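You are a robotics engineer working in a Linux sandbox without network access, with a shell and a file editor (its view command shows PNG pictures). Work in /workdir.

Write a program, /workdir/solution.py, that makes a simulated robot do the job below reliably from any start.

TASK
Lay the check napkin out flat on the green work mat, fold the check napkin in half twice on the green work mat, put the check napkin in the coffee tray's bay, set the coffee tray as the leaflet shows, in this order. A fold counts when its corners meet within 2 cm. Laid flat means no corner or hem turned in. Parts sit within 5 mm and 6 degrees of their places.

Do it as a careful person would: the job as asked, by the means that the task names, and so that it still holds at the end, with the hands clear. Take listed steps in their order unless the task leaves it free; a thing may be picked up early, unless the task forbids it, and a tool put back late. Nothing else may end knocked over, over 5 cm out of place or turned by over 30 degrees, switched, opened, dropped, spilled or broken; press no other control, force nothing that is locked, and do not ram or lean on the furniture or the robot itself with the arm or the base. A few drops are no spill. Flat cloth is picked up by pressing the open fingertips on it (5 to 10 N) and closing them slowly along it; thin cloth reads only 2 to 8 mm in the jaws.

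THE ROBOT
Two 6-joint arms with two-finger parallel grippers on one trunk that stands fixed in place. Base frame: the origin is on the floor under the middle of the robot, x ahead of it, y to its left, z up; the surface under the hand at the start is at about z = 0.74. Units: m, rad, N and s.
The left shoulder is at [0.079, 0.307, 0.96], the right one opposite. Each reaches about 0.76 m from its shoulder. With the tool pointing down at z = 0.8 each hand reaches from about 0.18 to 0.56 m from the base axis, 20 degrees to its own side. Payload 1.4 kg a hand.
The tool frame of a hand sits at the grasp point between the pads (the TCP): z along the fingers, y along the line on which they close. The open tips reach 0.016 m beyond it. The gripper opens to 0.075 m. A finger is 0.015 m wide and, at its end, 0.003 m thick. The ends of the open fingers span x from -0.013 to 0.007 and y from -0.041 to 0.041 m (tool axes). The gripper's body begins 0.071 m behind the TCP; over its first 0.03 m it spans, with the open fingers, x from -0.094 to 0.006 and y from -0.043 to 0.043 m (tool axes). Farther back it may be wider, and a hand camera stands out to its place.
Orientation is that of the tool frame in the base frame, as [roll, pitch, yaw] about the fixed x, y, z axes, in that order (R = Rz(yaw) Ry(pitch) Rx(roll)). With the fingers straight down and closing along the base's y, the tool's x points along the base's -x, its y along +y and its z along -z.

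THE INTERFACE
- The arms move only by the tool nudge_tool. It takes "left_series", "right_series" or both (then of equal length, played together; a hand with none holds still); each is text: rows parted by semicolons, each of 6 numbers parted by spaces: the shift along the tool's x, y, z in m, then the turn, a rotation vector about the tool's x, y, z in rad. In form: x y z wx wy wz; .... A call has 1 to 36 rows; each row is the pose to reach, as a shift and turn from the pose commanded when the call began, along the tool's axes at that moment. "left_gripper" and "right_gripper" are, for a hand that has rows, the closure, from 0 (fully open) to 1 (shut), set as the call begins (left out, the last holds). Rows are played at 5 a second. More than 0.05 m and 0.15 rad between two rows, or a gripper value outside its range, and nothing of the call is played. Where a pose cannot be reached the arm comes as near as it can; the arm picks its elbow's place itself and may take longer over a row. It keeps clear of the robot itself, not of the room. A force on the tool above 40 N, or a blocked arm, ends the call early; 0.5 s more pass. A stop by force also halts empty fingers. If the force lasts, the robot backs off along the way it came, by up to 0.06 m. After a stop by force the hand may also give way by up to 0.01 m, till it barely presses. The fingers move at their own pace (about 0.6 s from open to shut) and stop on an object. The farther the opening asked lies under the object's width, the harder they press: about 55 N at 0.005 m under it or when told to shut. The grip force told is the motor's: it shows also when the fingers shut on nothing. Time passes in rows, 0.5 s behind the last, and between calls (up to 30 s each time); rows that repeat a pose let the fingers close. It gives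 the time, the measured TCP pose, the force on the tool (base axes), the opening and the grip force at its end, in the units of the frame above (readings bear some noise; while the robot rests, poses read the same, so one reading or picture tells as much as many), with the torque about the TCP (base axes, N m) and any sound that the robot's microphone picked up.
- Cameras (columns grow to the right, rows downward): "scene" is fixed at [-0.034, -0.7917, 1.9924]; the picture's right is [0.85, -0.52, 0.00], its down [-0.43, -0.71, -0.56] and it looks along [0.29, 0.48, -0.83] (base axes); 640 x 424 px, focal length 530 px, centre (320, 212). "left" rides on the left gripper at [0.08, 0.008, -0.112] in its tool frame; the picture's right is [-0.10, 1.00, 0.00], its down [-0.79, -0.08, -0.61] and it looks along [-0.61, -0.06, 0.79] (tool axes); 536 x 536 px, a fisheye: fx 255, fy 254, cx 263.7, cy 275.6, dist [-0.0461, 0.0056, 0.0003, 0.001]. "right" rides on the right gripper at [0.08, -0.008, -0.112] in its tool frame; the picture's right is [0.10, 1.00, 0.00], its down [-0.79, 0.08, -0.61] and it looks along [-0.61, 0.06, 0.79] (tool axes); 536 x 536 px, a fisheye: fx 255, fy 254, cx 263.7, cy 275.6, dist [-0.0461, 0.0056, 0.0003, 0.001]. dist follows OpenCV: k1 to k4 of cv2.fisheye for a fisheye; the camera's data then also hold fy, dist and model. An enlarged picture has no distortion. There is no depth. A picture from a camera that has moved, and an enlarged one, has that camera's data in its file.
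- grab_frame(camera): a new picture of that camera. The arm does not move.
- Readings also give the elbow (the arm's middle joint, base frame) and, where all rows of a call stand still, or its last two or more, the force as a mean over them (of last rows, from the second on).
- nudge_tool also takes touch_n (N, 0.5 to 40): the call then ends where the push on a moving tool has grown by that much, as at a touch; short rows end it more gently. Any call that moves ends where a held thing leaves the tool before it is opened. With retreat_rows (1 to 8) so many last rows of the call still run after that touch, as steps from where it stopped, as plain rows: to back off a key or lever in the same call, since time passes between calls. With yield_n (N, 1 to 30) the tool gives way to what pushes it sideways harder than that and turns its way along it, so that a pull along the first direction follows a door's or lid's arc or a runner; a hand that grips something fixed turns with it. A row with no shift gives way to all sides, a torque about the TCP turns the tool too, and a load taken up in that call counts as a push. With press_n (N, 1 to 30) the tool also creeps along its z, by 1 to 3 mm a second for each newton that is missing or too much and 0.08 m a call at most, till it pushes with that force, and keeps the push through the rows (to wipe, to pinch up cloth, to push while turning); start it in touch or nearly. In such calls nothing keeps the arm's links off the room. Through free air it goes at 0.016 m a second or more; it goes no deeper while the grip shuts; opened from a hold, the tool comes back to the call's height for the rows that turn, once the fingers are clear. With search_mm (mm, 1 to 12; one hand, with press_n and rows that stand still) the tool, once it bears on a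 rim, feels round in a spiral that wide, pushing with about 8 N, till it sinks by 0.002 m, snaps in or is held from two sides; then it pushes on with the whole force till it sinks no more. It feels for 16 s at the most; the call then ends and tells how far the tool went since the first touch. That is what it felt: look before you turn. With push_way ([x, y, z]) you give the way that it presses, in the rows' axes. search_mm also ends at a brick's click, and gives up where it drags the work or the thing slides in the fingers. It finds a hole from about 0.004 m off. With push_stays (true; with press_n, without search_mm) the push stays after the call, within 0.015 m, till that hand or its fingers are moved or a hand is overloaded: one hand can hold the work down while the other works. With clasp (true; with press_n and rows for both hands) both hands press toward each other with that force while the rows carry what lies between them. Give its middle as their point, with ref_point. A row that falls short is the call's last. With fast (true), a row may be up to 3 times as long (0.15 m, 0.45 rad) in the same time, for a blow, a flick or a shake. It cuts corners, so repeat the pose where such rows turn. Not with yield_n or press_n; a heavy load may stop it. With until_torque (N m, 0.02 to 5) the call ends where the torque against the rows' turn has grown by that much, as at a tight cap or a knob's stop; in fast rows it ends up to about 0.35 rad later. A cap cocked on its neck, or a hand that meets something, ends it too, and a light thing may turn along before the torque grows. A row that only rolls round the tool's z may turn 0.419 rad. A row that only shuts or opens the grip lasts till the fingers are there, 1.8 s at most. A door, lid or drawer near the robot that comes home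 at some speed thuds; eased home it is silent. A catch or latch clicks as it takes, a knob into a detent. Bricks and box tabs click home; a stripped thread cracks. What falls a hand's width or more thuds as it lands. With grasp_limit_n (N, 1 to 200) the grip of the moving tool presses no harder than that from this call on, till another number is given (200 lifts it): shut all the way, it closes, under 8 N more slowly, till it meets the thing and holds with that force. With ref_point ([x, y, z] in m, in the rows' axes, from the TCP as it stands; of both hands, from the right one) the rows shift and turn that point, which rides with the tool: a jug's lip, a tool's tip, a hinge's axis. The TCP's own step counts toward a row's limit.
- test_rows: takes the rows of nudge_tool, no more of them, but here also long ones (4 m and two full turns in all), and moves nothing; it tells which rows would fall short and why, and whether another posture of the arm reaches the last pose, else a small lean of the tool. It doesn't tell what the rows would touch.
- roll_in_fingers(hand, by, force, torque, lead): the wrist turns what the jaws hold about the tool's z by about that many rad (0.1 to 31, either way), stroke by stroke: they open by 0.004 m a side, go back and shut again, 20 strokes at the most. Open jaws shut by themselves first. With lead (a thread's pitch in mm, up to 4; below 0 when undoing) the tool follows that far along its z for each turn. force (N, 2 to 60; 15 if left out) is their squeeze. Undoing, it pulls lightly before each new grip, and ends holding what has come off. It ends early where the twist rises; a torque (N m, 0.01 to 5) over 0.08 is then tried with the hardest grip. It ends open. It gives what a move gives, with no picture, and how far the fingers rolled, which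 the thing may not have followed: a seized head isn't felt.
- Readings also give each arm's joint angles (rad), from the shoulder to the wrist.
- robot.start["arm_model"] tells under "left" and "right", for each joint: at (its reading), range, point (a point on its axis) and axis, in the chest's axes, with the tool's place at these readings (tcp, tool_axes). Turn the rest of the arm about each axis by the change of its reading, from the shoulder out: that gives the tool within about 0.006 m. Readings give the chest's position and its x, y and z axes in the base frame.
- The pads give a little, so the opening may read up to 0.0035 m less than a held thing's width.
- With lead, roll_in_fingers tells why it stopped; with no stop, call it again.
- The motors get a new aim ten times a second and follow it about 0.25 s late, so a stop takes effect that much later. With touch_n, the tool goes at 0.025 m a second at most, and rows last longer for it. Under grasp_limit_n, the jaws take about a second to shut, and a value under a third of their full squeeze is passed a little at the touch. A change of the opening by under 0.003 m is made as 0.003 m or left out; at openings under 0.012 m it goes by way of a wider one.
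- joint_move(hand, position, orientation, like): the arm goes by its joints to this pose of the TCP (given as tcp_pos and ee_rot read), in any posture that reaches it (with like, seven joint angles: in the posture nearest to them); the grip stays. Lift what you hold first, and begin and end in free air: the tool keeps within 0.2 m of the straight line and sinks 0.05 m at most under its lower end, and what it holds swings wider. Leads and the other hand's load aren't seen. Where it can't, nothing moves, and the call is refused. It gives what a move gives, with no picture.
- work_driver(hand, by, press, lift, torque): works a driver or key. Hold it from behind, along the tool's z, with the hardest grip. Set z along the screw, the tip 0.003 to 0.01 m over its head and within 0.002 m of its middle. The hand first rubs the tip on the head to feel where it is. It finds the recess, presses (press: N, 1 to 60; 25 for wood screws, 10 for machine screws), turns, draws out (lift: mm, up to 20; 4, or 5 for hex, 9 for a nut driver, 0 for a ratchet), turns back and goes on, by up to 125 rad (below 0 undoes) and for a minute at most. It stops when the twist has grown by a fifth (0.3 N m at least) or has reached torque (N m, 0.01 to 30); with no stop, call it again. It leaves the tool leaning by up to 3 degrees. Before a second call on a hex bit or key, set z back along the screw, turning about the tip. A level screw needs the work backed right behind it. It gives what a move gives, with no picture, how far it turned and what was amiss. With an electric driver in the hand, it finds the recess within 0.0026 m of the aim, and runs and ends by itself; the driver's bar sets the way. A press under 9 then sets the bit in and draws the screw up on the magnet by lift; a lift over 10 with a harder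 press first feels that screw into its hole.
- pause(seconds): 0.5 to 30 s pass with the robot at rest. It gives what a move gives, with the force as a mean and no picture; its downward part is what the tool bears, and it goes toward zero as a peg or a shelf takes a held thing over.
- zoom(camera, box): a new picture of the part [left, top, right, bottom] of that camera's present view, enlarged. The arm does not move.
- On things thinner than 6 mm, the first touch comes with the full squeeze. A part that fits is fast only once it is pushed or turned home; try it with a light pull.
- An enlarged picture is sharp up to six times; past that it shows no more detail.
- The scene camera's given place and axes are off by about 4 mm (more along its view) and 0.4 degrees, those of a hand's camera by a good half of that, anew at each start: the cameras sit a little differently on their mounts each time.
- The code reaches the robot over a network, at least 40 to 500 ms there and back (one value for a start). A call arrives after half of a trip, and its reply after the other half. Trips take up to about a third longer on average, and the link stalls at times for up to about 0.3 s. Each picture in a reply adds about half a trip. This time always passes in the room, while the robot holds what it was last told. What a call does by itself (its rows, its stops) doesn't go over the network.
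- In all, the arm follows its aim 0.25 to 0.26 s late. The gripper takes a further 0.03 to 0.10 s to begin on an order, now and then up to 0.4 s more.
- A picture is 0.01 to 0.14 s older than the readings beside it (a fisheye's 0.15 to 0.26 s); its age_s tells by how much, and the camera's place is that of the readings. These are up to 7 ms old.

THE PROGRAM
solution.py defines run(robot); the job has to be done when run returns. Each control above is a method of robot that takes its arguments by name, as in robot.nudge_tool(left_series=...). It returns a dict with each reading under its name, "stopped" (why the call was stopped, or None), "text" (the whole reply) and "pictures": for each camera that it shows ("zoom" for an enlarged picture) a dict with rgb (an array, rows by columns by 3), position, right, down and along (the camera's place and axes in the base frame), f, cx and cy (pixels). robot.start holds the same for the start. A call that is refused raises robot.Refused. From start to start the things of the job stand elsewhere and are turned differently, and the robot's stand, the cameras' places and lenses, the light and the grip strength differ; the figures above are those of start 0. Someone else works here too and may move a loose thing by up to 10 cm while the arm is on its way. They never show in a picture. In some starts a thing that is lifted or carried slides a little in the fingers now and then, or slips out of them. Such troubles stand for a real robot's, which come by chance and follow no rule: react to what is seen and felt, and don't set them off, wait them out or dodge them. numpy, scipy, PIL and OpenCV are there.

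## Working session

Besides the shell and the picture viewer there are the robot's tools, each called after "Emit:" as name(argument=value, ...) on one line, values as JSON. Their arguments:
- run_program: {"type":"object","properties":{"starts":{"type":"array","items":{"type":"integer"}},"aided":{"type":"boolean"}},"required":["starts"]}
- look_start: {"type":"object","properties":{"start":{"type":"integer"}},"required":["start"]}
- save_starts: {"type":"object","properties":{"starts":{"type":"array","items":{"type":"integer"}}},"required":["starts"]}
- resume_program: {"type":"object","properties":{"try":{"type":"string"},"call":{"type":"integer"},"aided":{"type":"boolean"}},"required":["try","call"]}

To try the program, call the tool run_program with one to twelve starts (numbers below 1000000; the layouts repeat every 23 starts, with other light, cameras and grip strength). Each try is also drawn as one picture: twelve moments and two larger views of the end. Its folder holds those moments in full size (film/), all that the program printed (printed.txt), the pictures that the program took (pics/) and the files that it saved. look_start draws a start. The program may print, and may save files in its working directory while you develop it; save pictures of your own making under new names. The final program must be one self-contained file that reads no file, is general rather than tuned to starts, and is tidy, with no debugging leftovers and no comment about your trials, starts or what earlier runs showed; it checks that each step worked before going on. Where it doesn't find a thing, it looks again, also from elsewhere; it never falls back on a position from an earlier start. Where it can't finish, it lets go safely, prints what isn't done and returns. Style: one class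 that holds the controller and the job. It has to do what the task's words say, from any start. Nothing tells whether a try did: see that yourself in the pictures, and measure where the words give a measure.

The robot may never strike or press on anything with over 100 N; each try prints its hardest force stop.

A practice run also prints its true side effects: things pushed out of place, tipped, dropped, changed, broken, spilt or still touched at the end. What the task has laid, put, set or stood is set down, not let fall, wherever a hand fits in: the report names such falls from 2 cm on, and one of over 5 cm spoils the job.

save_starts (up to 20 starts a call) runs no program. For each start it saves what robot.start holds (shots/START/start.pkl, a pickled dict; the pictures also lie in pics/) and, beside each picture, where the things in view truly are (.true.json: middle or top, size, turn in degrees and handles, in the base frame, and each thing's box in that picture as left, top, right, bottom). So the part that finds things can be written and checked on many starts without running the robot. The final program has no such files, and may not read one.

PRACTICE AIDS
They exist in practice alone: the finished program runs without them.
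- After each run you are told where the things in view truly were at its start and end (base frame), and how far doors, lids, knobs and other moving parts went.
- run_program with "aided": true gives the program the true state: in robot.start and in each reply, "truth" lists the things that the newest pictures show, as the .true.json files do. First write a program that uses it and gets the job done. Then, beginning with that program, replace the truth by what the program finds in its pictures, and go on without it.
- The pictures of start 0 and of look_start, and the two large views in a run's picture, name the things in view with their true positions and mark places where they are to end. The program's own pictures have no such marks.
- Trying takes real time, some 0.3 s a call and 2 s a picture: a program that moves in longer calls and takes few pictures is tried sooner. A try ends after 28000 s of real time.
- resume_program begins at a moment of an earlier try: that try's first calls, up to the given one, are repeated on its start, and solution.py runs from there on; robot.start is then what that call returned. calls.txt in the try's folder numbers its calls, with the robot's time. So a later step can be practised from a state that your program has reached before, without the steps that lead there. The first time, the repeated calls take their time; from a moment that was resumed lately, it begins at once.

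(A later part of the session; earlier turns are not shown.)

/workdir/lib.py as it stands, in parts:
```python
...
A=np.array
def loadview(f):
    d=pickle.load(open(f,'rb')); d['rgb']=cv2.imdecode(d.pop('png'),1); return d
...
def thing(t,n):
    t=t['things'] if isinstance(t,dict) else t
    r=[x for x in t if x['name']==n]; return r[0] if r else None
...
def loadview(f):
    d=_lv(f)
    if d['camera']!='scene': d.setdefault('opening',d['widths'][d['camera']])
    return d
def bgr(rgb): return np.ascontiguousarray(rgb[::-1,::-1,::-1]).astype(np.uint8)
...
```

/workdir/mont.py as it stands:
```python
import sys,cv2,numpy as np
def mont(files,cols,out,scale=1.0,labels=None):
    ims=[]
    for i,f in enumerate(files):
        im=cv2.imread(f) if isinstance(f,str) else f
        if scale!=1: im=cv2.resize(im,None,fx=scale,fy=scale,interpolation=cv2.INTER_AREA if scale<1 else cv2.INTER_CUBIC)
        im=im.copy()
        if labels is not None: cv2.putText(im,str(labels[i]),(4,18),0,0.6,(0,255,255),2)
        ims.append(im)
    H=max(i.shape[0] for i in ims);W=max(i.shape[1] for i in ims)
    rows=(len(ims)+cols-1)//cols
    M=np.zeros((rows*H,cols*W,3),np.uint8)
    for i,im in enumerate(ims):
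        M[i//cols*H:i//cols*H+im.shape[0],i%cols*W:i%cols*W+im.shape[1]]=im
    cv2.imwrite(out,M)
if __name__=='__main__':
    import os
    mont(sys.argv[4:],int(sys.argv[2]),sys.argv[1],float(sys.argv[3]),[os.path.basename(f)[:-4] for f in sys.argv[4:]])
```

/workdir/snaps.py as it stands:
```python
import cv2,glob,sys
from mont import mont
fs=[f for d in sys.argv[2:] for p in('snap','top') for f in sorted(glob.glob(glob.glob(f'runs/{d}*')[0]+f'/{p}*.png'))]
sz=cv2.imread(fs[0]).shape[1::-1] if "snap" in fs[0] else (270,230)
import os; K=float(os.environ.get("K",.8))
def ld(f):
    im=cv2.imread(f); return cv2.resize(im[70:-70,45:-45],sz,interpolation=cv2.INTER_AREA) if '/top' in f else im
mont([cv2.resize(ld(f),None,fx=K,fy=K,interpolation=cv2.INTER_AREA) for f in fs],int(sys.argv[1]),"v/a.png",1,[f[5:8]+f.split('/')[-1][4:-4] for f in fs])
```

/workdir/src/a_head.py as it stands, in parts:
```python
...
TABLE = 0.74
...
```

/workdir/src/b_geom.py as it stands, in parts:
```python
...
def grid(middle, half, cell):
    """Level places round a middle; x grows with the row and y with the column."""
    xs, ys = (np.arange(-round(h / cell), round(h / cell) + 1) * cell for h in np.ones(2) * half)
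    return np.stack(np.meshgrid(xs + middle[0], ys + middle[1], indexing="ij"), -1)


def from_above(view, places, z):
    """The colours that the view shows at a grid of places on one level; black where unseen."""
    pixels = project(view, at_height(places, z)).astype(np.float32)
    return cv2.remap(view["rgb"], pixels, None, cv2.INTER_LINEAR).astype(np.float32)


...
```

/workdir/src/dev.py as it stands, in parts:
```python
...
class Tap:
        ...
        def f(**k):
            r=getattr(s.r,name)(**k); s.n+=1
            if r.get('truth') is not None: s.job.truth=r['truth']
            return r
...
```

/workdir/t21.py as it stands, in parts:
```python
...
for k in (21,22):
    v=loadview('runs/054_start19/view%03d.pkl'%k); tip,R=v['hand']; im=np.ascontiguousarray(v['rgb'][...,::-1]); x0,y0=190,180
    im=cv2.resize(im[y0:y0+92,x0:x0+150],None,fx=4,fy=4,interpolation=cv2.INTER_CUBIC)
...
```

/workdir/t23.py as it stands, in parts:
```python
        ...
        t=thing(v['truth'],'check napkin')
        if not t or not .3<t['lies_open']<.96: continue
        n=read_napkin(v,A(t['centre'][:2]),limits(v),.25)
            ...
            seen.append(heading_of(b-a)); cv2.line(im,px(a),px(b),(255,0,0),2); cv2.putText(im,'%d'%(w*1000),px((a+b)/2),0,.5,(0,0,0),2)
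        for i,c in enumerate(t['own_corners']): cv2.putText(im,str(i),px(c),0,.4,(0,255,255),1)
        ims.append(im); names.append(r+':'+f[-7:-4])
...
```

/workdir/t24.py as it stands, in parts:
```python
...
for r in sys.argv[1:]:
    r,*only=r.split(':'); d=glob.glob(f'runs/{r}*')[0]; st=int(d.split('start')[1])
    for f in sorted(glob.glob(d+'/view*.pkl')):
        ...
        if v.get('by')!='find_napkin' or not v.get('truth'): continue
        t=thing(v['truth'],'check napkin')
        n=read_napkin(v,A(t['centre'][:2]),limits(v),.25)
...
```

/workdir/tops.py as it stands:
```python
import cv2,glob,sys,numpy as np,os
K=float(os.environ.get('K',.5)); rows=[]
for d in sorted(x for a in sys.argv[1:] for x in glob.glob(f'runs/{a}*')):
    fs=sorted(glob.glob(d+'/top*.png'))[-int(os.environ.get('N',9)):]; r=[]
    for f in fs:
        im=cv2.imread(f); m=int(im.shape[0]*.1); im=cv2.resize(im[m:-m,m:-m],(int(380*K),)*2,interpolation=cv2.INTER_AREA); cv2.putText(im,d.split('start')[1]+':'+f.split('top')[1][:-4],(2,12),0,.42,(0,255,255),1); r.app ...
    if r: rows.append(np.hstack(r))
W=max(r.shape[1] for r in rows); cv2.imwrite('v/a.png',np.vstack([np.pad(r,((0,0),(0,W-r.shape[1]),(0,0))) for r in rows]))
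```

```bash
cd /workdir; for d in runs/06[4-9]*; do echo == $d; grep -h '^REL\|^DIST\|^END\|^FAILED\|^TROUBLE\|^W \|^SPAN' $d/log.txt | cut -c1-130 | tr '\n' ';'; echo; done; python3 tops.py 064
```

```text
== runs/064_start0
W [0.0022, 0.0022];SPAN 0.34624871971739085 0.34191210735978317;W [0.0018, 0.0018];SPAN 0.2545386677664572 0.24044650582386726;W [0.0018, 0.0018];SPAN 0.33000000000000007 0.3167492229523642;W [0.0018, 0.0018];SPAN 0.29802777643831513 0.28028245478500385;W [0.0018, 0.0018];SPAN 0.33000000000000007 0.3156081650640394;W [0.0018, 0.0022];SPAN 0.30000000000000004 0.28499115312321754;W [0.0018, 0.0018];SPAN 0.33000000000000007 0.3150514383028751;END the napkin doesn't lie flat;
== runs/064_start11
W [0.0025, 0.0021];SPAN 0.3321832455797124 0.32503414240298956;W [0.0019, 0.0019];SPAN 0.19974720024284948 0.18404687649902707;W [0.0021, 0.0017];SPAN 0.33000000000000007 0.3123821025901891;W [0.0019, 0.0019];SPAN 0.2988390555309306 0.28907166267495876;W [0.0021, 0.0017];SPAN 0.33000000000000007 0.31443287015781124;W [0.0021, 0.0017];SPAN 0.30000000000000004 0.2904570903182071;W [0.0017, 0.0019];SPAN 0.295905396559783 0.2974052632260845;REL fold1 [[-5, 169, 3], [9, 159, -2], [-5, -168, -1], [1, -159, 0]];DIST fold1 [11, 18, 318, 327, 328, 337];W [0.0023];REL fold2 [[-7, 12, -3], [10, 1, -8], [-4, 9, -3], [0, -24, 15]];DIST fold2 [4, 17, 21, 35, 38, 41];W [0.0025];REL bay [[-9, 15, 2], [9, 3, -5], [-5, 6, 3], [4, -22, 0]];DIST bay [10, 16, 23, 26, 30, 39];
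== runs/064_start14
W [0.0025, 0.0025];SPAN 0.33901540475888264 0.3317150440715475;W [0.0019, 0.0019];SPAN 0.29708883642524314 0.2887857321068684;W [0.0019, 0.0019];SPAN 0.2879615385445968 0.2887223496426469;REL fold1 [[-12, 167, -1], [3, 165, 2], [20, -168, -1], [-11, -164, -1]];DIST fold1 [15, 31, 330, 332, 334, 338];W [0.0025];REL fold2 [[-13, 5, -5], [3, 4, -5], [22, 7, -4], [-12, -16, 12]];DIST fold2 [16, 19, 27, 30, 35, 44];W [0.0025];REL bay [[-13, 10, -5], [0, 8, -4], [19, 11, -2], [-8, -28, 12]];DIST bay [13, 19, 32, 39, 41, 49];
== runs/064_start17
W [0.0021, 0.0018];SPAN 0.3474238488340462 0.3459452896084295;W [0.0018, 0.0018];SPAN 0.19574187892933492 0.1813399455635411;FAILED the napkin has moved;TROUBLE an arm fell short [('left hand out of reach, approached as far as the arm can', 'row 17 (row 17: the arm would meet the ot;FAILED an arm fell short;W [0.0024, 0.0018];SPAN 0.26121176939348306 0.24997247862021466;TROUBLE an arm fell short [('left hand out of reach, approached as far as the arm can', 'row 16 (row 16: the arm would meet the ot;FAILED an arm fell short;W [0.0018, 0.0012];SPAN 0.21109674903124992 0.19736967436740438;END the napkin doesn't lie flat;
== runs/064_start6
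W [0.0019, 0.0019];SPAN 0.3474105980975837 0.3480550802193907;FAILED the napkin has moved;W [0.0019, 0.0019];SPAN 0.2913254343282882 0.2778039168659178;W [0.0019, 0.0019];SPAN 0.31500000000000006 0.30662697097853553;W [0.0019, 0.0016];SPAN 0.2864633791300396 0.2705809034680262;W [0.0019, 0.0019];SPAN 0.31500000000000006 0.3069601474934406;W [0.0019, 0.0019];SPAN 0.26495097567963927 0.25721767589198535;END the napkin doesn't lie flat;
```

View /workdir/v/a.png

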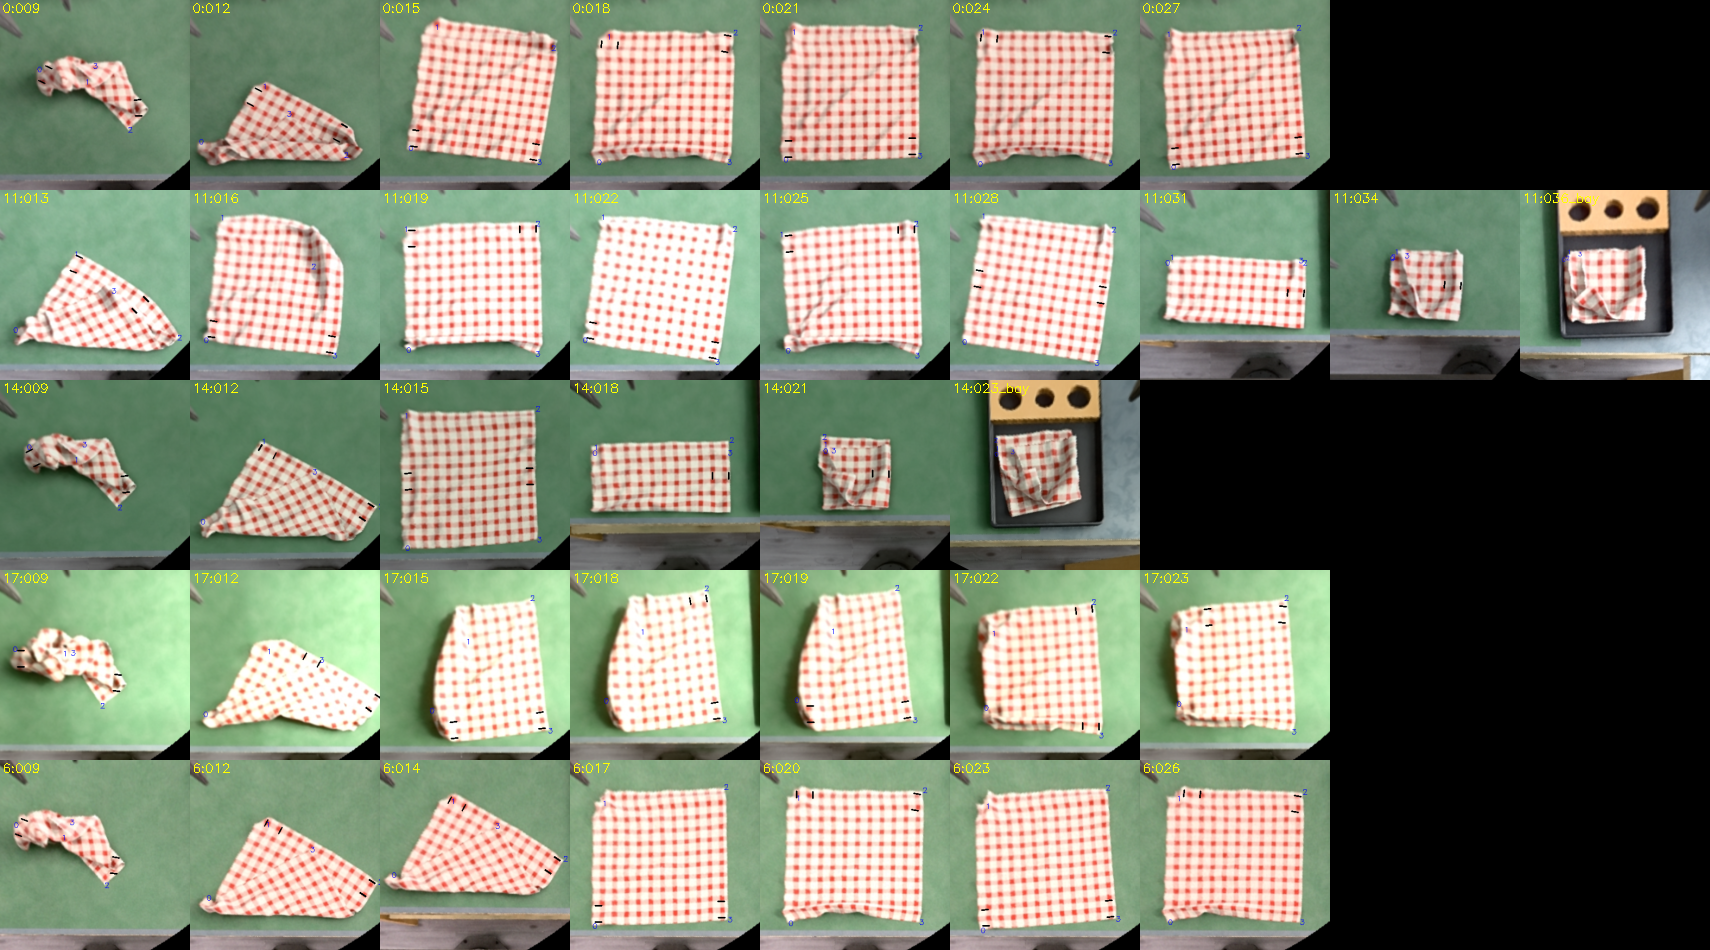

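```bash
cd /workdir; cat > big.py <<'EOF'
from lib import *
import sys,os
ims=[];names=[]; H=float(os.environ.get('H',.2)); cell=2*H/int(os.environ.get('S',420))
for a in sys.argv[2:]:
    r,n=a.split(':'); v=loadview(glob.glob(f'runs/{r}')[0]+'/view%03d.pkl'%int(n)); t=thing(v['truth'],'check napkin'); c=A(t['centre'][:2])
    im=bgr(from_above(v,grid(c,H,cell),TABLE+0.002)); m=len(im)//2
    for i,p in enumerate(t['own_corners']):
        q=(int(m-(p[1]-c[1])/cell),int(m-(p[0]-c[0])/cell)); cv2.circle(im,q,2,(255,0,0),-1); cv2.putText(im,'%d z%d'%(i,(p[2]-.74)*1000),(q[0]+3,q[1]+(12*i-15 if t['lies_open']<.6 else 0)),0,.4,(255,0,0),1)
    ims.append(im[:2*m-1,:2*m-1]); names.append(a+' %.2f top%d'%(t['lies_open'],(t['top_z']-.74)*1000))
mont(ims,int(sys.argv[1]),'v/a.png',1,names)
EOF
python3 big.py 4 064_start0:15 064_start0:18 064_start0:21 064_start6:17 064_start6:20 064_start11:22 064_start14:15 064_start14:18; cp v/a.png v/b.png; K=0.8 python3 snaps.py 8 064_start11 064_start14; python3 - <<'EOF'
import cv2,glob
from mont import mont
fs=sorted(glob.glob('runs/064_start1[14]/snap00[1-4]*'))
mont([cv2.resize(cv2.imread(f),None,fx=.78,fy=.78) for f in fs],8,'v/a.png',1,[f[14:16]+f[-12:-4] for f in fs])
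import numpy as np
a,b=cv2.imread('v/a.png'),cv2.imread('v/b.png'); W=max(a.shape[1],b.shape[1]); cv2.imwrite('v/a.png',np.vstack([np.pad(r,((0,0),(0,W-r.shape[1]),(0,0))) for r in(b,a)]))
EOF
grep -h '^QUAD' runs/064_start{0,6}/log.txt | sed 's/\[\[.*\]\]//' | cut -c1-130; grep -h -A1 'SHIFT\|FAILED' runs/064_start{6,17}/log.txt | grep -B2 FAILED | cut -c1-100
```

```text
QUAD area 0.21  short [0.046 0.002 0.002 0.025] stray 0.027 sides [0.341 0.188 0.156 0.074] skew 0.074
QUAD area 0.43  short [0.024 0.004 0.001 0.019] stray 0.030 sides [0.425 0.125 0.191 0.26 ] skew -0.060
QUAD area 0.98  short [0.004 0.014 0.019 0.001] stray 0.010 sides [0.325 0.315 0.332 0.323] skew -0.011
QUAD area 0.97  short [0.003 0.005 0.016 0.002] stray 0.013 sides [0.338 0.3   0.331 0.313] skew -0.017
QUAD area 1.01  short [0.003 0.007 0.011 0.006] stray 0.008 sides [0.338 0.321 0.323 0.33 ] skew -0.018
QUAD area 0.97  short [0.001 0.005 0.005 0.001] stray 0.021 sides [0.338 0.295 0.332 0.315] skew -0.015
QUAD area 1.00  short [0.002 0.004 0.008 0.005] stray 0.012 sides [0.337 0.312 0.328 0.331] skew -0.005
QUAD area 0.22  short [0.054 0.005 0.004 0.018] stray 0.028 sides [0.343 0.194 0.154 0.08 ] skew 0.093
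QUAD area 0.60  short [0.005 0.007 0.017 0.008] stray 0.031 sides [0.371 0.103 0.334 0.288] skew -0.096
QUAD area 0.60  short [0.005 0.008 0.017 0.005] stray 0.033 sides [0.367 0.104 0.338 0.285] skew -0.096
QUAD area 0.99  short [0.003 0.005 0.02  0.004] stray 0.017 sides [0.332 0.323 0.324 0.326] skew -0.014
QUAD area 0.97  short [0.004 0.005 0.014 0.002] stray 0.019 sides [0.337 0.315 0.332 0.298] skew 0.011
QUAD area 1.01  short [0.002 0.006 0.022 0.008] stray 0.015 sides [0.339 0.323 0.321 0.33 ] skew -0.014
QUAD area 0.98  short [0.004 0.006 0.021 0.002] stray 0.016 sides [0.337 0.318 0.332 0.305] skew 0.009
--
SHIFT left [ 0.0267 -0.0205] 0.96270025
FAILED the napkin has moved
--
  view 17 right refined
SHIFT right [0. 0.] 0
FAILED the napkin has moved
  jaws<let_go c89 t 132.0 265 l [ 0.306 -0.026  0.824] err [-1. -1. -1.] F [-0.6, -0.8, 0.2] w 0.039
--
FAILED an arm fell short
--
  pinch<pinch c108 t 159.6 297 l [ 0.312 -0.007  0.758] err [-3.  1. -4.] F [0.6, -0.4, 1.3] w 0.039
--
FAILED an arm fell short
```

View /workdir/v/a.png

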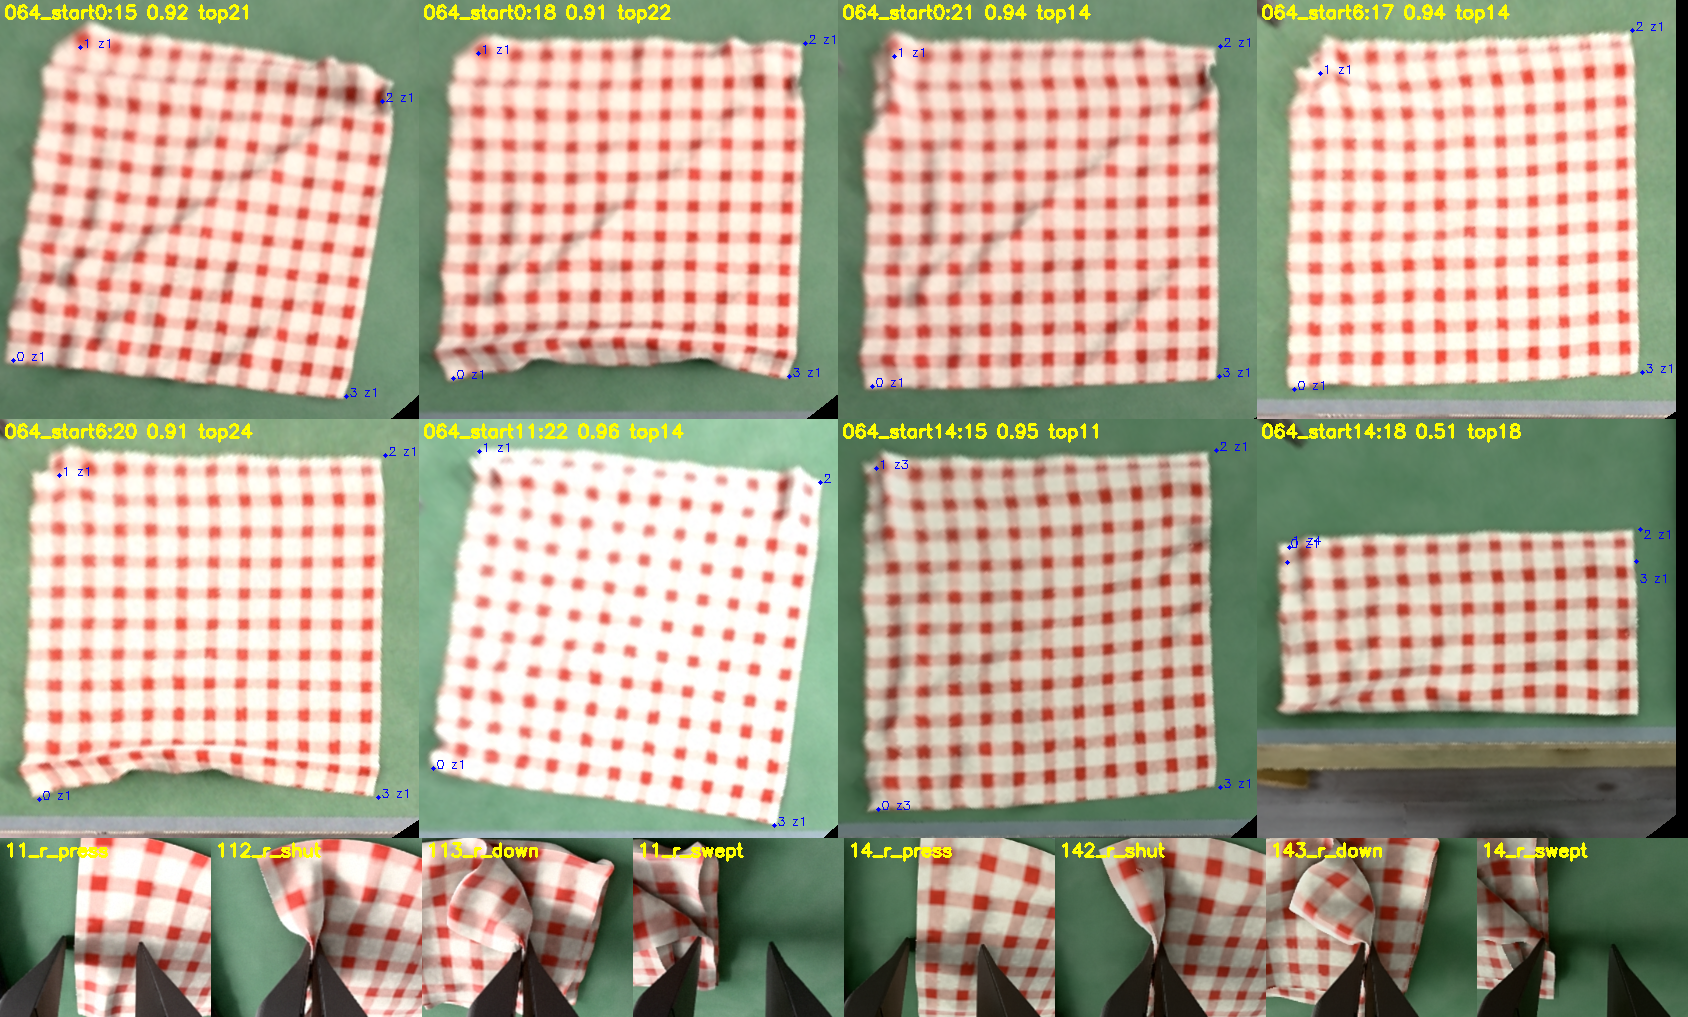

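```bash
cd /workdir && for s in 14 11; do echo == $s; awk '/^QUAD/{q=NR} {l[NR]=$0} /^REL fold1/{for(i=q-3;i<=NR;i++) print l[i]; exit}' runs/064_start$s/log.txt | grep -v 'travel\|let_go\|view\|SAVED' | cut -c1-150 | awk '!/^  jaws/ && !/find_napkin/' | head -24; done; grep SAVED runs/064_start{0,6,14,11,17}/log.txt | sed 's/runs.064_//; s/.log.txt:SAVED//; s/ clock.*//' | tr '\n' ';'
```

```text
== 14
NAP look [[0.326, 0.167, 0.743], [0.651, 0.169, 0.743], [0.668, -0.154, 0.741], [0.347, -0.158, 0.741]] 0.95 0.751
QUAD area 1.00 [[0.346, -0.152], [0.663, -0.144], [0.658, 0.178], [0.323, 0.178]] short [0.005 0.001 0.003 0.005] stray 0.006 sides [0.331 0.317 0.322
  pinch<pinch c65 t 113.9 256 l [0.49  0.16  0.826] err [-1. -1. -0.] F [0.5, 0.6, 1.1] w 0.0397 0.1
  pinch<pinch c65 t 113.9 256 r [ 0.503 -0.13   0.826] err [-1.  1. -0.] F [0.7, 1.1, 1.1] w 0.0397 0.1
SHIFT left [-0.0008 -0.0097] 0.97675467
SHIFT right [ 0.001  -0.0051] 0.98470867
  pinch<pinch c75 t 120.6 270 l [0.49  0.152 0.761] err [-0.  0. -1.] F [0.7, -0.2, 0.1] w 0.0397 0.0
  pinch<pinch c75 t 120.6 270 r [ 0.504 -0.135  0.763] err [-1.  1. -0.] F [-0.2, 1.1, 0.3] w 0.0397 0.1
  pinch<pinch c76 t 122.0 271 l [0.489 0.152 0.742] err [-1.  0. -1.] F [0.1, -0.4, 8.1] w 0.0397 0.0
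  pinch<pinch c76 t 122.0 271 r [ 0.502 -0.136  0.74 ] err [-3.  0. -3.] F [0.6, 1.8, 9.1] w 0.0397 0.1
  pinch<pinch c79 t 126.1 283 l [0.486 0.153 0.745] err [-4.  1. -8.] F [0.1, -0.6, -1.2] w 0.0019 27.9
  pinch<pinch c79 t 126.1 283 r [ 0.497 -0.138  0.744] err [-7. -2. -8.] F [-1.0, 0.5, 0.5] w 0.0019 28.1
W [0.0019, 0.0019]
  fold_lengthwise<run c80 t 128.4 289 l [0.49  0.151 0.943] err [-2. -0. -2.] F [2.8, -0.9, 0.1] w 0.0019 27.1
  fold_lengthwise<run c80 t 128.4 289 r [ 0.504 -0.137  0.941] err [ 0. -1. -4.] F [1.8, 0.8, 0.3] w 0.0019 27.3
SPAN 0.2879615385445968 0.2887223496426469
NAP hang [[0.493, 0.18, 0.804], [0.506, 0.169, 0.794], [0.505, -0.155, 0.772], [0.507, -0.15, 0.8]] 0.12 0.954
  lay<fold_lengthwise c81 t 130.7 297 l [0.591 0.043 0.939] err [-1. -1.  9.] F [1.2, 0.1, -0.5] w 0.0019 27.6
  lay<fold_lengthwise c81 t 130.7 297 r [ 0.591 -0.245  0.926] err [-2. -1. -4.] F [1.7, 1.0, 0.5] w 0.0019 28.4
  lay<fold_lengthwise c82 t 134.3 310 l [0.338 0.044 0.747] err [1. 0. 1.] F [0.6, 0.2, 0.9] w 0.0019 27.6
  lay<fold_lengthwise c82 t 134.3 310 r [ 0.336 -0.245  0.744] err [-1. -1. -2.] F [1.1, -0.6, 1.7] w 0.0019 27.7
NAP look [[0.472, 0.073, 0.741], [0.487, 0.071, 0.744], [0.504, -0.263, 0.741], [0.473, -0.259, 0.741]] 0.51 0.758
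NAP  [[0.472, 0.073, 0.741], [0.487, 0.071, 0.744], [0.504, -0.263, 0.741], [0.473, -0.259, 0.741]] 0.51 0.758
REL fold1 [[-12, 167, -1], [3, 165, 2], [20, -168, -1], [-11, -164, -1]]
== 11
NAP look [[0.321, 0.199, 0.741], [0.63, 0.152, 0.741], [0.597, -0.168, 0.741], [0.269, -0.127, 0.741]] 0.95 0.754
QUAD area 1.01 [[0.273, -0.13], [0.598, -0.174], [0.636, 0.151], [0.322, 0.205]] short [0.003 0.007 0.004 0.006] stray 0.009 sides [0.339 0.328 0.327 
  pinch<pinch c171 t 309.4 607 l [0.478 0.159 0.826] err [ 1. -2.  0.] F [1.1, -0.2, 1.4] w 0.0399 0.0
  pinch<pinch c171 t 309.4 607 r [ 0.436 -0.138  0.824] err [-2. -2. -1.] F [-0.8, -0.2, 0.8] w 0.0397 0.1
SHIFT left [-0.005  -0.0028] 0.9777348
SHIFT right [ 0.0014 -0.0003] 0.9844756
  pinch<pinch c181 t 318.8 621 l [0.471 0.158 0.762] err [-0. -1. -1.] F [0.7, 0.8, 0.1] w 0.0399 0.1
  pinch<pinch c181 t 318.8 621 r [ 0.439 -0.137  0.762] err [ 1. -1. -1.] F [-0.5, 0.2, 0.8] w 0.0397 0.0
  pinch<pinch c182 t 320.5 623 l [0.469 0.157 0.741] err [-3. -1. -2.] F [0.8, -0.2, 8.3] w 0.0399 0.1
  pinch<pinch c182 t 320.5 623 r [ 0.437 -0.138  0.742] err [-2. -2. -1.] F [-1.1, -0.2, 8.6] w 0.0397 0.1
  pinch<pinch c185 t 326.7 637 l [0.464 0.159 0.745] err [-7.  1. -8.] F [1.0, -0.1, -0.9] w 0.0017 58.0
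  pinch<pinch c185 t 326.7 637 r [ 0.434 -0.139  0.745] err [-5. -3. -8.] F [-0.7, 0.3, -0.6] w 0.0019 27.8
W [0.0017, 0.0019]
  fold_lengthwise<run c186 t 329.1 642 l [0.474 0.157 0.95 ] err [-1. -0.  5.] F [-3.2, 1.6, -1.7] w 0.0017 57.7
  fold_lengthwise<run c186 t 329.1 642 r [ 0.435 -0.137  0.941] err [-1. -2. -4.] F [-2.2, -1.3, -2.1] w 0.0019 28.0
SPAN 0.295905396559783 0.2974052632260845
NAP hang [[0.479, 0.188, 0.813], [0.474, 0.176, 0.805], [0.431, -0.14, 0.788], [0.429, -0.138, 0.785]] 0.1 0.961
  lay<fold_lengthwise c187 t 331.6 647 l [0.563 0.083 0.933] err [ 3. -3.  3.] F [-3.1, 0.9, -0.5] w 0.0017 58.4
  lay<fold_lengthwise c187 t 331.6 647 r [ 0.556 -0.212  0.913] err [ -4.  -2. -17.] F [5.0, 0.6, 1.4] w 0.0019 27.4
  lay<fold_lengthwise c188 t 335.5 659 l [0.305 0.083 0.749] err [-0. -3.  3.] F [-0.1, 1.4, 2.4] w 0.0017 57.6
  lay<fold_lengthwise c188 t 335.5 659 r [ 0.294 -0.214  0.742] err [-11.  -4.  -4.] F [-2.5, -0.7, 5.3] w 0.0019 27.7
NAP look [[0.441, 0.104, 0.746], [0.455, 0.094, 0.741], [0.441, -0.233, 0.742], [0.447, -0.224, 0.743]] 0.5 0.761
NAP  [[0.441, 0.104, 0.746], [0.455, 0.094, 0.741], [0.441, -0.233, 0.742], [0.447, -0.224, 0.743]] 0.5 0.761
REL fold1 [[-5, 169, 3], [9, 159, -2], [-5, -168, -1], [1, -159, 0]]
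start0 v9 call 22;start0 v12 call 54;start0 v15 call 74;start0 v18 call 100;start0 v21 call 117;start0 v24 call 143;start0 v27 call 160;start6 v9 call 22;start6 v12 call 48;start6 v14 call 54;start6 v17 call 73;start6 v20 call 91;start6 v23 call 112;start6 v26 call 139;start14 v9 call 22;start14 v12 call 47;start14 v15 call 64;start14 v18 call 86;start14 v21 call 113;start14 bay call 135;start11 v10 call 31;start11 v13 call 57;start11 v16 call 83;start11 v19 call 104;start11 v22 call 123;start11 v25 call 144;start11 v28 call 170;start11 v31 call 192;start11 v34 call 221;start11 bay call 244;start17 v9 call 29;start17 v12 call 59;start17 v15 call 78;start17 v18 call 92;start17 v19 call 97;start17 v22 call 124;start17 v23 call 129;
```

```bash
cd /workdir && ls && wc -l src/* && cat src/a_head.py src/b_geom.py
```

```text
__pycache__
big.py
cal.pkl
core0.py
core1.py
cz.py
e.py
e10.py
e11.py
e2.py
e3.py
e4.py
e5.py
e6.py
e7.py
e8.py
e9.py
ex.py
ex2.py
ex3.py
ex4.py
kin.py
lib.py
log.txt
mk.sh
mont.py
pics
res.sh
runs
seq.py
shots
show.py
snaps.py
solution.py
src
src_bak1
start0
t1.py
t10.py
t11.py
t12.py
t13.py
t14.py
t15.py
t16.py
t17.py
t18.py
t19.py
t2.py
t20.py
t21.py
t22.py
t23.py
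t24.py
t3.py
t4.py
t5.py
t6.py
t7.py
t8.py
t9.py
tops.py
v
vis.py
   49 src/a_head.py
  197 src/b_geom.py
   89 src/c_tray.py
  169 src/d_napkin.py
   82 src/dev.py
  379 src/k_motion.py
  260 src/l_cloth.py
 1225 total
"""Lay a napkin flat, fold it twice, put it in the coffee tray's bay and set the tray.

Lengths are in metres. Headings and leans given as plain numbers are in degrees. A hand's pose
is (place of the fingertips, tool axes), both in the base frame and corrected by the calibration.
"""
from itertools import permutations, product

import cv2
import numpy as np
from scipy.ndimage import binary_fill_holes, map_coordinates
from scipy.optimize import least_squares
from scipy.spatial.transform import Rotation

HANDS = ("left", "right")
SIDE = {"left": 1, "right": -1}
UP = np.array([0.0, 0.0, 1.0])
TABLE = 0.74
CLEAR = TABLE + 0.115           # fingertips at this height pass over everything on the mat
MAT_DEPTH = 0.51

# The arms.
TIP = 0.016                     # from the TCP to the fingertips
JAW = 0.075
JOINTS = [0, 1, 3, 4, 5, 6]     # the readings also list a joint that never moves
STIFFNESS = np.array([80.0, 80.0, 80.0, 10.0, 10.0, 10.0])
FRICTION_LAG = np.array([0.004, 0.013, 0.010, 0.008, 0.005, 0.007])
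# Balls (x, y, z, radius) that cover a hand, from the fingertips and in the tool's axes.
BULK = np.array([[-0.015, 0, -0.04, 0.028], [-0.065, 0, -0.085, 0.035], [-0.044, 0, -0.1, 0.055],
                 [-0.044, 0, -0.16, 0.045], [-0.044, 0, -0.21, 0.055], [0.08, 0, -0.128, 0.028]])
# How far off an arm may be: its joints, its fingertips at the home pose, its camera's mount.
ARM_SPREAD = np.array([0.008, 0.012, 0.016, 0.05, 0.025, 0.04] + [0.003] * 6)

# The coffee tray, in its own frame: x from its middle toward the cork insert.
TRAY_HALF = np.array([0.215, 0.125])
BAY = -0.095
BAY_FLOOR = TABLE + 0.006
CORK_TOP = TABLE + 0.018
CORK_SPAN = (0.020, 0.208, 0.118)
HOLES = {"far left": (0.155, 0.075, 0.023), "far middle": (0.155, 0.0, 0.028),
         "far right": (0.155, -0.075, 0.023), "near left": (0.065, 0.075, 0.026),
         "near middle": (0.065, 0.0, 0.022), "near right": (0.065, -0.075, 0.026)}
CROCKERY_HALF = np.array([0.18, 0.095])


NAPKIN = 0.328
CHECK = 0.0296                  # the period of its pattern
SCOOP = 0.054                   # the jaws' opening that takes all layers at an edge
PLEAT = 0.049                   # how much of the cloth they gather there
CELL = 0.002                    # of the maps in which it is measured

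# ---------------------------------------------------------------- geometry

def rotation(vector):
    return Rotation.from_rotvec(vector).as_matrix()


def rotation_vector(matrix):
    return Rotation.from_matrix(matrix).as_rotvec()


def about_z(degrees):
    return rotation(np.multiply.outer(np.radians(degrees), UP))


def length(vector):
    return np.linalg.norm(vector, axis=-1)


def unit(vector):
    return vector / (length(vector)[..., None] + 1e-12)


def way(degrees):
    """The level unit vector with this heading."""
    return np.stack([np.cos(np.radians(degrees)), np.sin(np.radians(degrees))], -1)


def heading_of(vector):
    return np.degrees(np.arctan2(vector[..., 1], vector[..., 0]))


def wrap(degrees):
    return (degrees + 180) % 360 - 180


def at_height(place, z):
    place = np.asarray(place, float)[..., :2]
    return np.concatenate([place, np.zeros_like(place[..., :1]) + np.asarray(z)[..., None]], -1)


def placed(pose, points):
    """Points of a thing's own frame in the base frame, for its pose (x, y, heading)."""
    return pose[:2] + np.asarray(points, float)[..., :2] @ about_z(pose[2])[:2, :2].T


def unplaced(pose, points):
    """Points of the base frame in a thing's own frame."""
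    return (np.asarray(points, float)[..., :2] - pose[:2]) @ about_z(pose[2])[:2, :2]


def pointing(heading, lean=0.0, tilt=0.0):
    """Tool axes: fingers down and closing across the heading; the tips lean ahead and tilt left."""
    return (about_z(heading) @ rotation([np.radians(tilt), 0, 0]) @ rotation([0, -np.radians(lean), 0])
            @ np.diag([-1.0, 1.0, -1.0]))


def standing(place, z, heading, lean=0.0, tilt=0.0):
    """The pose in which the lowest edge of the fingertips stands z above the table at a place."""
    axes = pointing(heading, lean, tilt)
    return at_height(place, TABLE + z) - 0.005 * min(1, lean / 10) * axes[:, 0], axes


def forward(arm, joints):
    """TCP, tool axes, joint points and joint axes as the motors read them, for rows of angles."""
    turn = np.tile(np.eye(3), (len(joints), 1, 1))
    shift = np.zeros((len(joints), 3))
    points, axes = [], []
    for axis, point, angle in zip(arm["axis"], arm["point"], (joints - arm["at"]).T):
        points.append(turn @ point + shift)
        axes.append(turn @ axis)
        step = rotation(angle[:, None] * axis)
        shift = shift + np.einsum("nij,nj->ni", turn, point - step @ point)
        turn = turn @ step
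    return turn @ arm["tcp"] + shift, turn @ arm["axes"], np.stack(points, 1), np.stack(axes, 1)


def true_pose(arm, joints, error):
    """Fingertips, tool axes and Jacobian, given the joints' offsets and the arm's shift."""
    tcp, axes, points, joint_axes = forward(arm, joints + error[:6])
    tip = tcp + TIP * axes[:, :, 2]
    return tip + error[6:9], axes, np.concatenate([np.cross(joint_axes, tip[:, None] - points), joint_axes], 2)


def inverse(arm, tips, axes):
    """Joint angles for rows of poses, and which of them the arm reaches with room to spare."""
    tips, axes = np.reshape(tips, (-1, 3)), np.reshape(axes, (-1, 3, 3))
    bearing = heading_of(tips - arm["point"][0])
    joints = np.tile([0, 0.5, 1.5, 0.8, 1.57, 0], (len(tips), 1))
    joints[:, 0] = np.radians(bearing) * arm["axis"][0, 2]
    roll = np.radians(wrap(heading_of(axes[:, :, 1]) - 90 - bearing))
    joints[:, 5] = -np.clip(roll, -2, 2) * np.sign(arm["axis"][5] @ arm["axes"][:, 2])
    weight = np.array([1, 1, 1, 0.2, 0.2, 0.2])
    for _ in range(14):
        tip, now, jacobian = true_pose(arm, joints, arm["error"])
        miss = np.c_[tips - tip, rotation_vector(axes @ now.transpose(0, 2, 1))] * weight
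        if length(miss).max() < 3e-5:
            break
        jacobian = jacobian * weight
        normal = jacobian @ jacobian.transpose(0, 2, 1) + 1e-5 * np.eye(6)
        step = np.linalg.solve(normal, jacobian @ miss[..., None])[..., 0]
        step *= np.minimum(1, 0.5 / (np.abs(step).max(1, keepdims=True) + 1e-9))
        joints = np.clip(joints + step, arm["low"], arm["high"])
    return joints, length(miss) < 4e-4


def leaning_inverse(arm, tips, axes):
    """As inverse, but the tool leans away from the shoulder as far as each pose needs."""
    joints, reached = inverse(arm, tips, axes)
    short = np.flatnonzero(~reached)
    if len(short):
        angles = np.radians(np.arange(3, 76, 3))
        across = unit(np.cross(tips[short] - arm["point"][0], UP))
        leans = rotation((across[:, None] * angles[:, None]).reshape(-1, 3))
        found, good = inverse(arm, np.repeat(tips[short], len(angles), 0),
                              leans @ np.repeat(axes[short], len(angles), 0))
        good = good.reshape(len(short), -1)
        joints[short] = found.reshape(len(short), -1, 6)[np.arange(len(short)), good.argmax(1)]
        reached[short] = good.any(1)
    return joints, reached


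# ---------------------------------------------------------------- pictures

def project(view, points):
    """Pixels (column, row) of points; far outside the picture where the lens can't see them."""
    local = (np.asarray(points, float) - view["position"]) @ view["axes"].T
    radius = np.hypot(local[..., 0], local[..., 1]) + 1e-12
    angle = np.arctan2(radius, local[..., 2])
    if "dist" in view:
        spread = angle * np.polyval(np.r_[view["dist"][::-1], 1], angle ** 2)
        spread = np.where(spread < 0.98 * len(view["rgb"]) / 2 / view["f"], spread, 50)
    else:
        spread = np.tan(np.minimum(angle, 1.5))
    focal = np.array([view["f"], view.get("fy", view["f"])])
    return local[..., :2] * (spread / radius)[..., None] * focal + [view["cx"], view["cy"]]


def sample(image, pixels):
    return map_coordinates(image, np.moveaxis(pixels, -1, 0)[::-1], order=1)


def shifted(view, change, pivot):
    """The view with its camera turned about the pivot by change[:3] and moved by change[3:]."""
    turn = rotation(change[:3])
    return {**view, "axes": view["axes"] @ turn.T,
            "position": pivot + turn @ (view["position"] - pivot) + change[3:]}


def grid(middle, half, cell):
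    """Level places round a middle; x grows with the row and y with the column."""
    xs, ys = (np.arange(-round(h / cell), round(h / cell) + 1) * cell for h in np.ones(2) * half)
    return np.stack(np.meshgrid(xs + middle[0], ys + middle[1], indexing="ij"), -1)


def from_above(view, places, z):
    """The colours that the view shows at a grid of places on one level; black where unseen."""
    pixels = project(view, at_height(places, z)).astype(np.float32)
    return cv2.remap(view["rgb"], pixels, None, cv2.INTER_LINEAR).astype(np.float32)


def tints(rgb):
    """Red and blue against green, as logarithms: they change little with the light's strength."""
    logs = np.log(rgb.astype(np.float32) + 8)
    return logs[..., 0] - logs[..., 1], logs[..., 2] - logs[..., 1]


def best_match(image, places, pattern, half, headings, margin):
    """Score and pose (x, y, heading) at which a pattern, a function of own places, fits best."""
    cell = places[1, 0, 0] - places[0, 0, 0]
    inside = ((places > places[0, 0] + margin) & (places < places[-1, -1] - margin)).all(-1)
    own = grid((0, 0), half, cell)
    best = (-1.0, None)
    for heading in headings:
        value = pattern(own @ about_z(heading)[:2, :2])
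        known = ~np.isnan(value)
        value = np.where(known, value - np.nanmean(value), 0).astype(np.float32)
        mask = known.astype(np.float32)
        total, squares, overlap = (cv2.filter2D(a, -1, b, borderType=cv2.BORDER_CONSTANT) for a, b
                                   in ((image, mask), (image ** 2, mask), (image, value)))
        spread = np.maximum(squares - total ** 2 / mask.sum(), 0.01 * mask.sum() * image.var())
        score = inside * overlap / np.sqrt(spread * (value ** 2).sum() + 1e-9)
        peak = np.unravel_index(score.argmax(), score.shape)
        if score[peak] > best[0]:
            best = (score[peak], np.r_[places[peak], heading])
    return best


def edge_profiles(image, view, points, outward, reach):
    """Each outline point's pixel, the picture's direction across it, and the values that way."""
    pixels = project(view, points)
    along = project(view, points + 1e-3 * np.cross(outward, UP)) - pixels
    across = unit(along[:, ::-1] * [1, -1])
    across *= np.sign(((project(view, points + 1e-3 * outward) - pixels) * across).sum(1))[:, None]
    offsets = np.arange(-reach, reach + 0.01, 0.25)
    return pixels, across, offsets, sample(image, pixels[:, None] + offsets[:, None] * across[:, None])
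```

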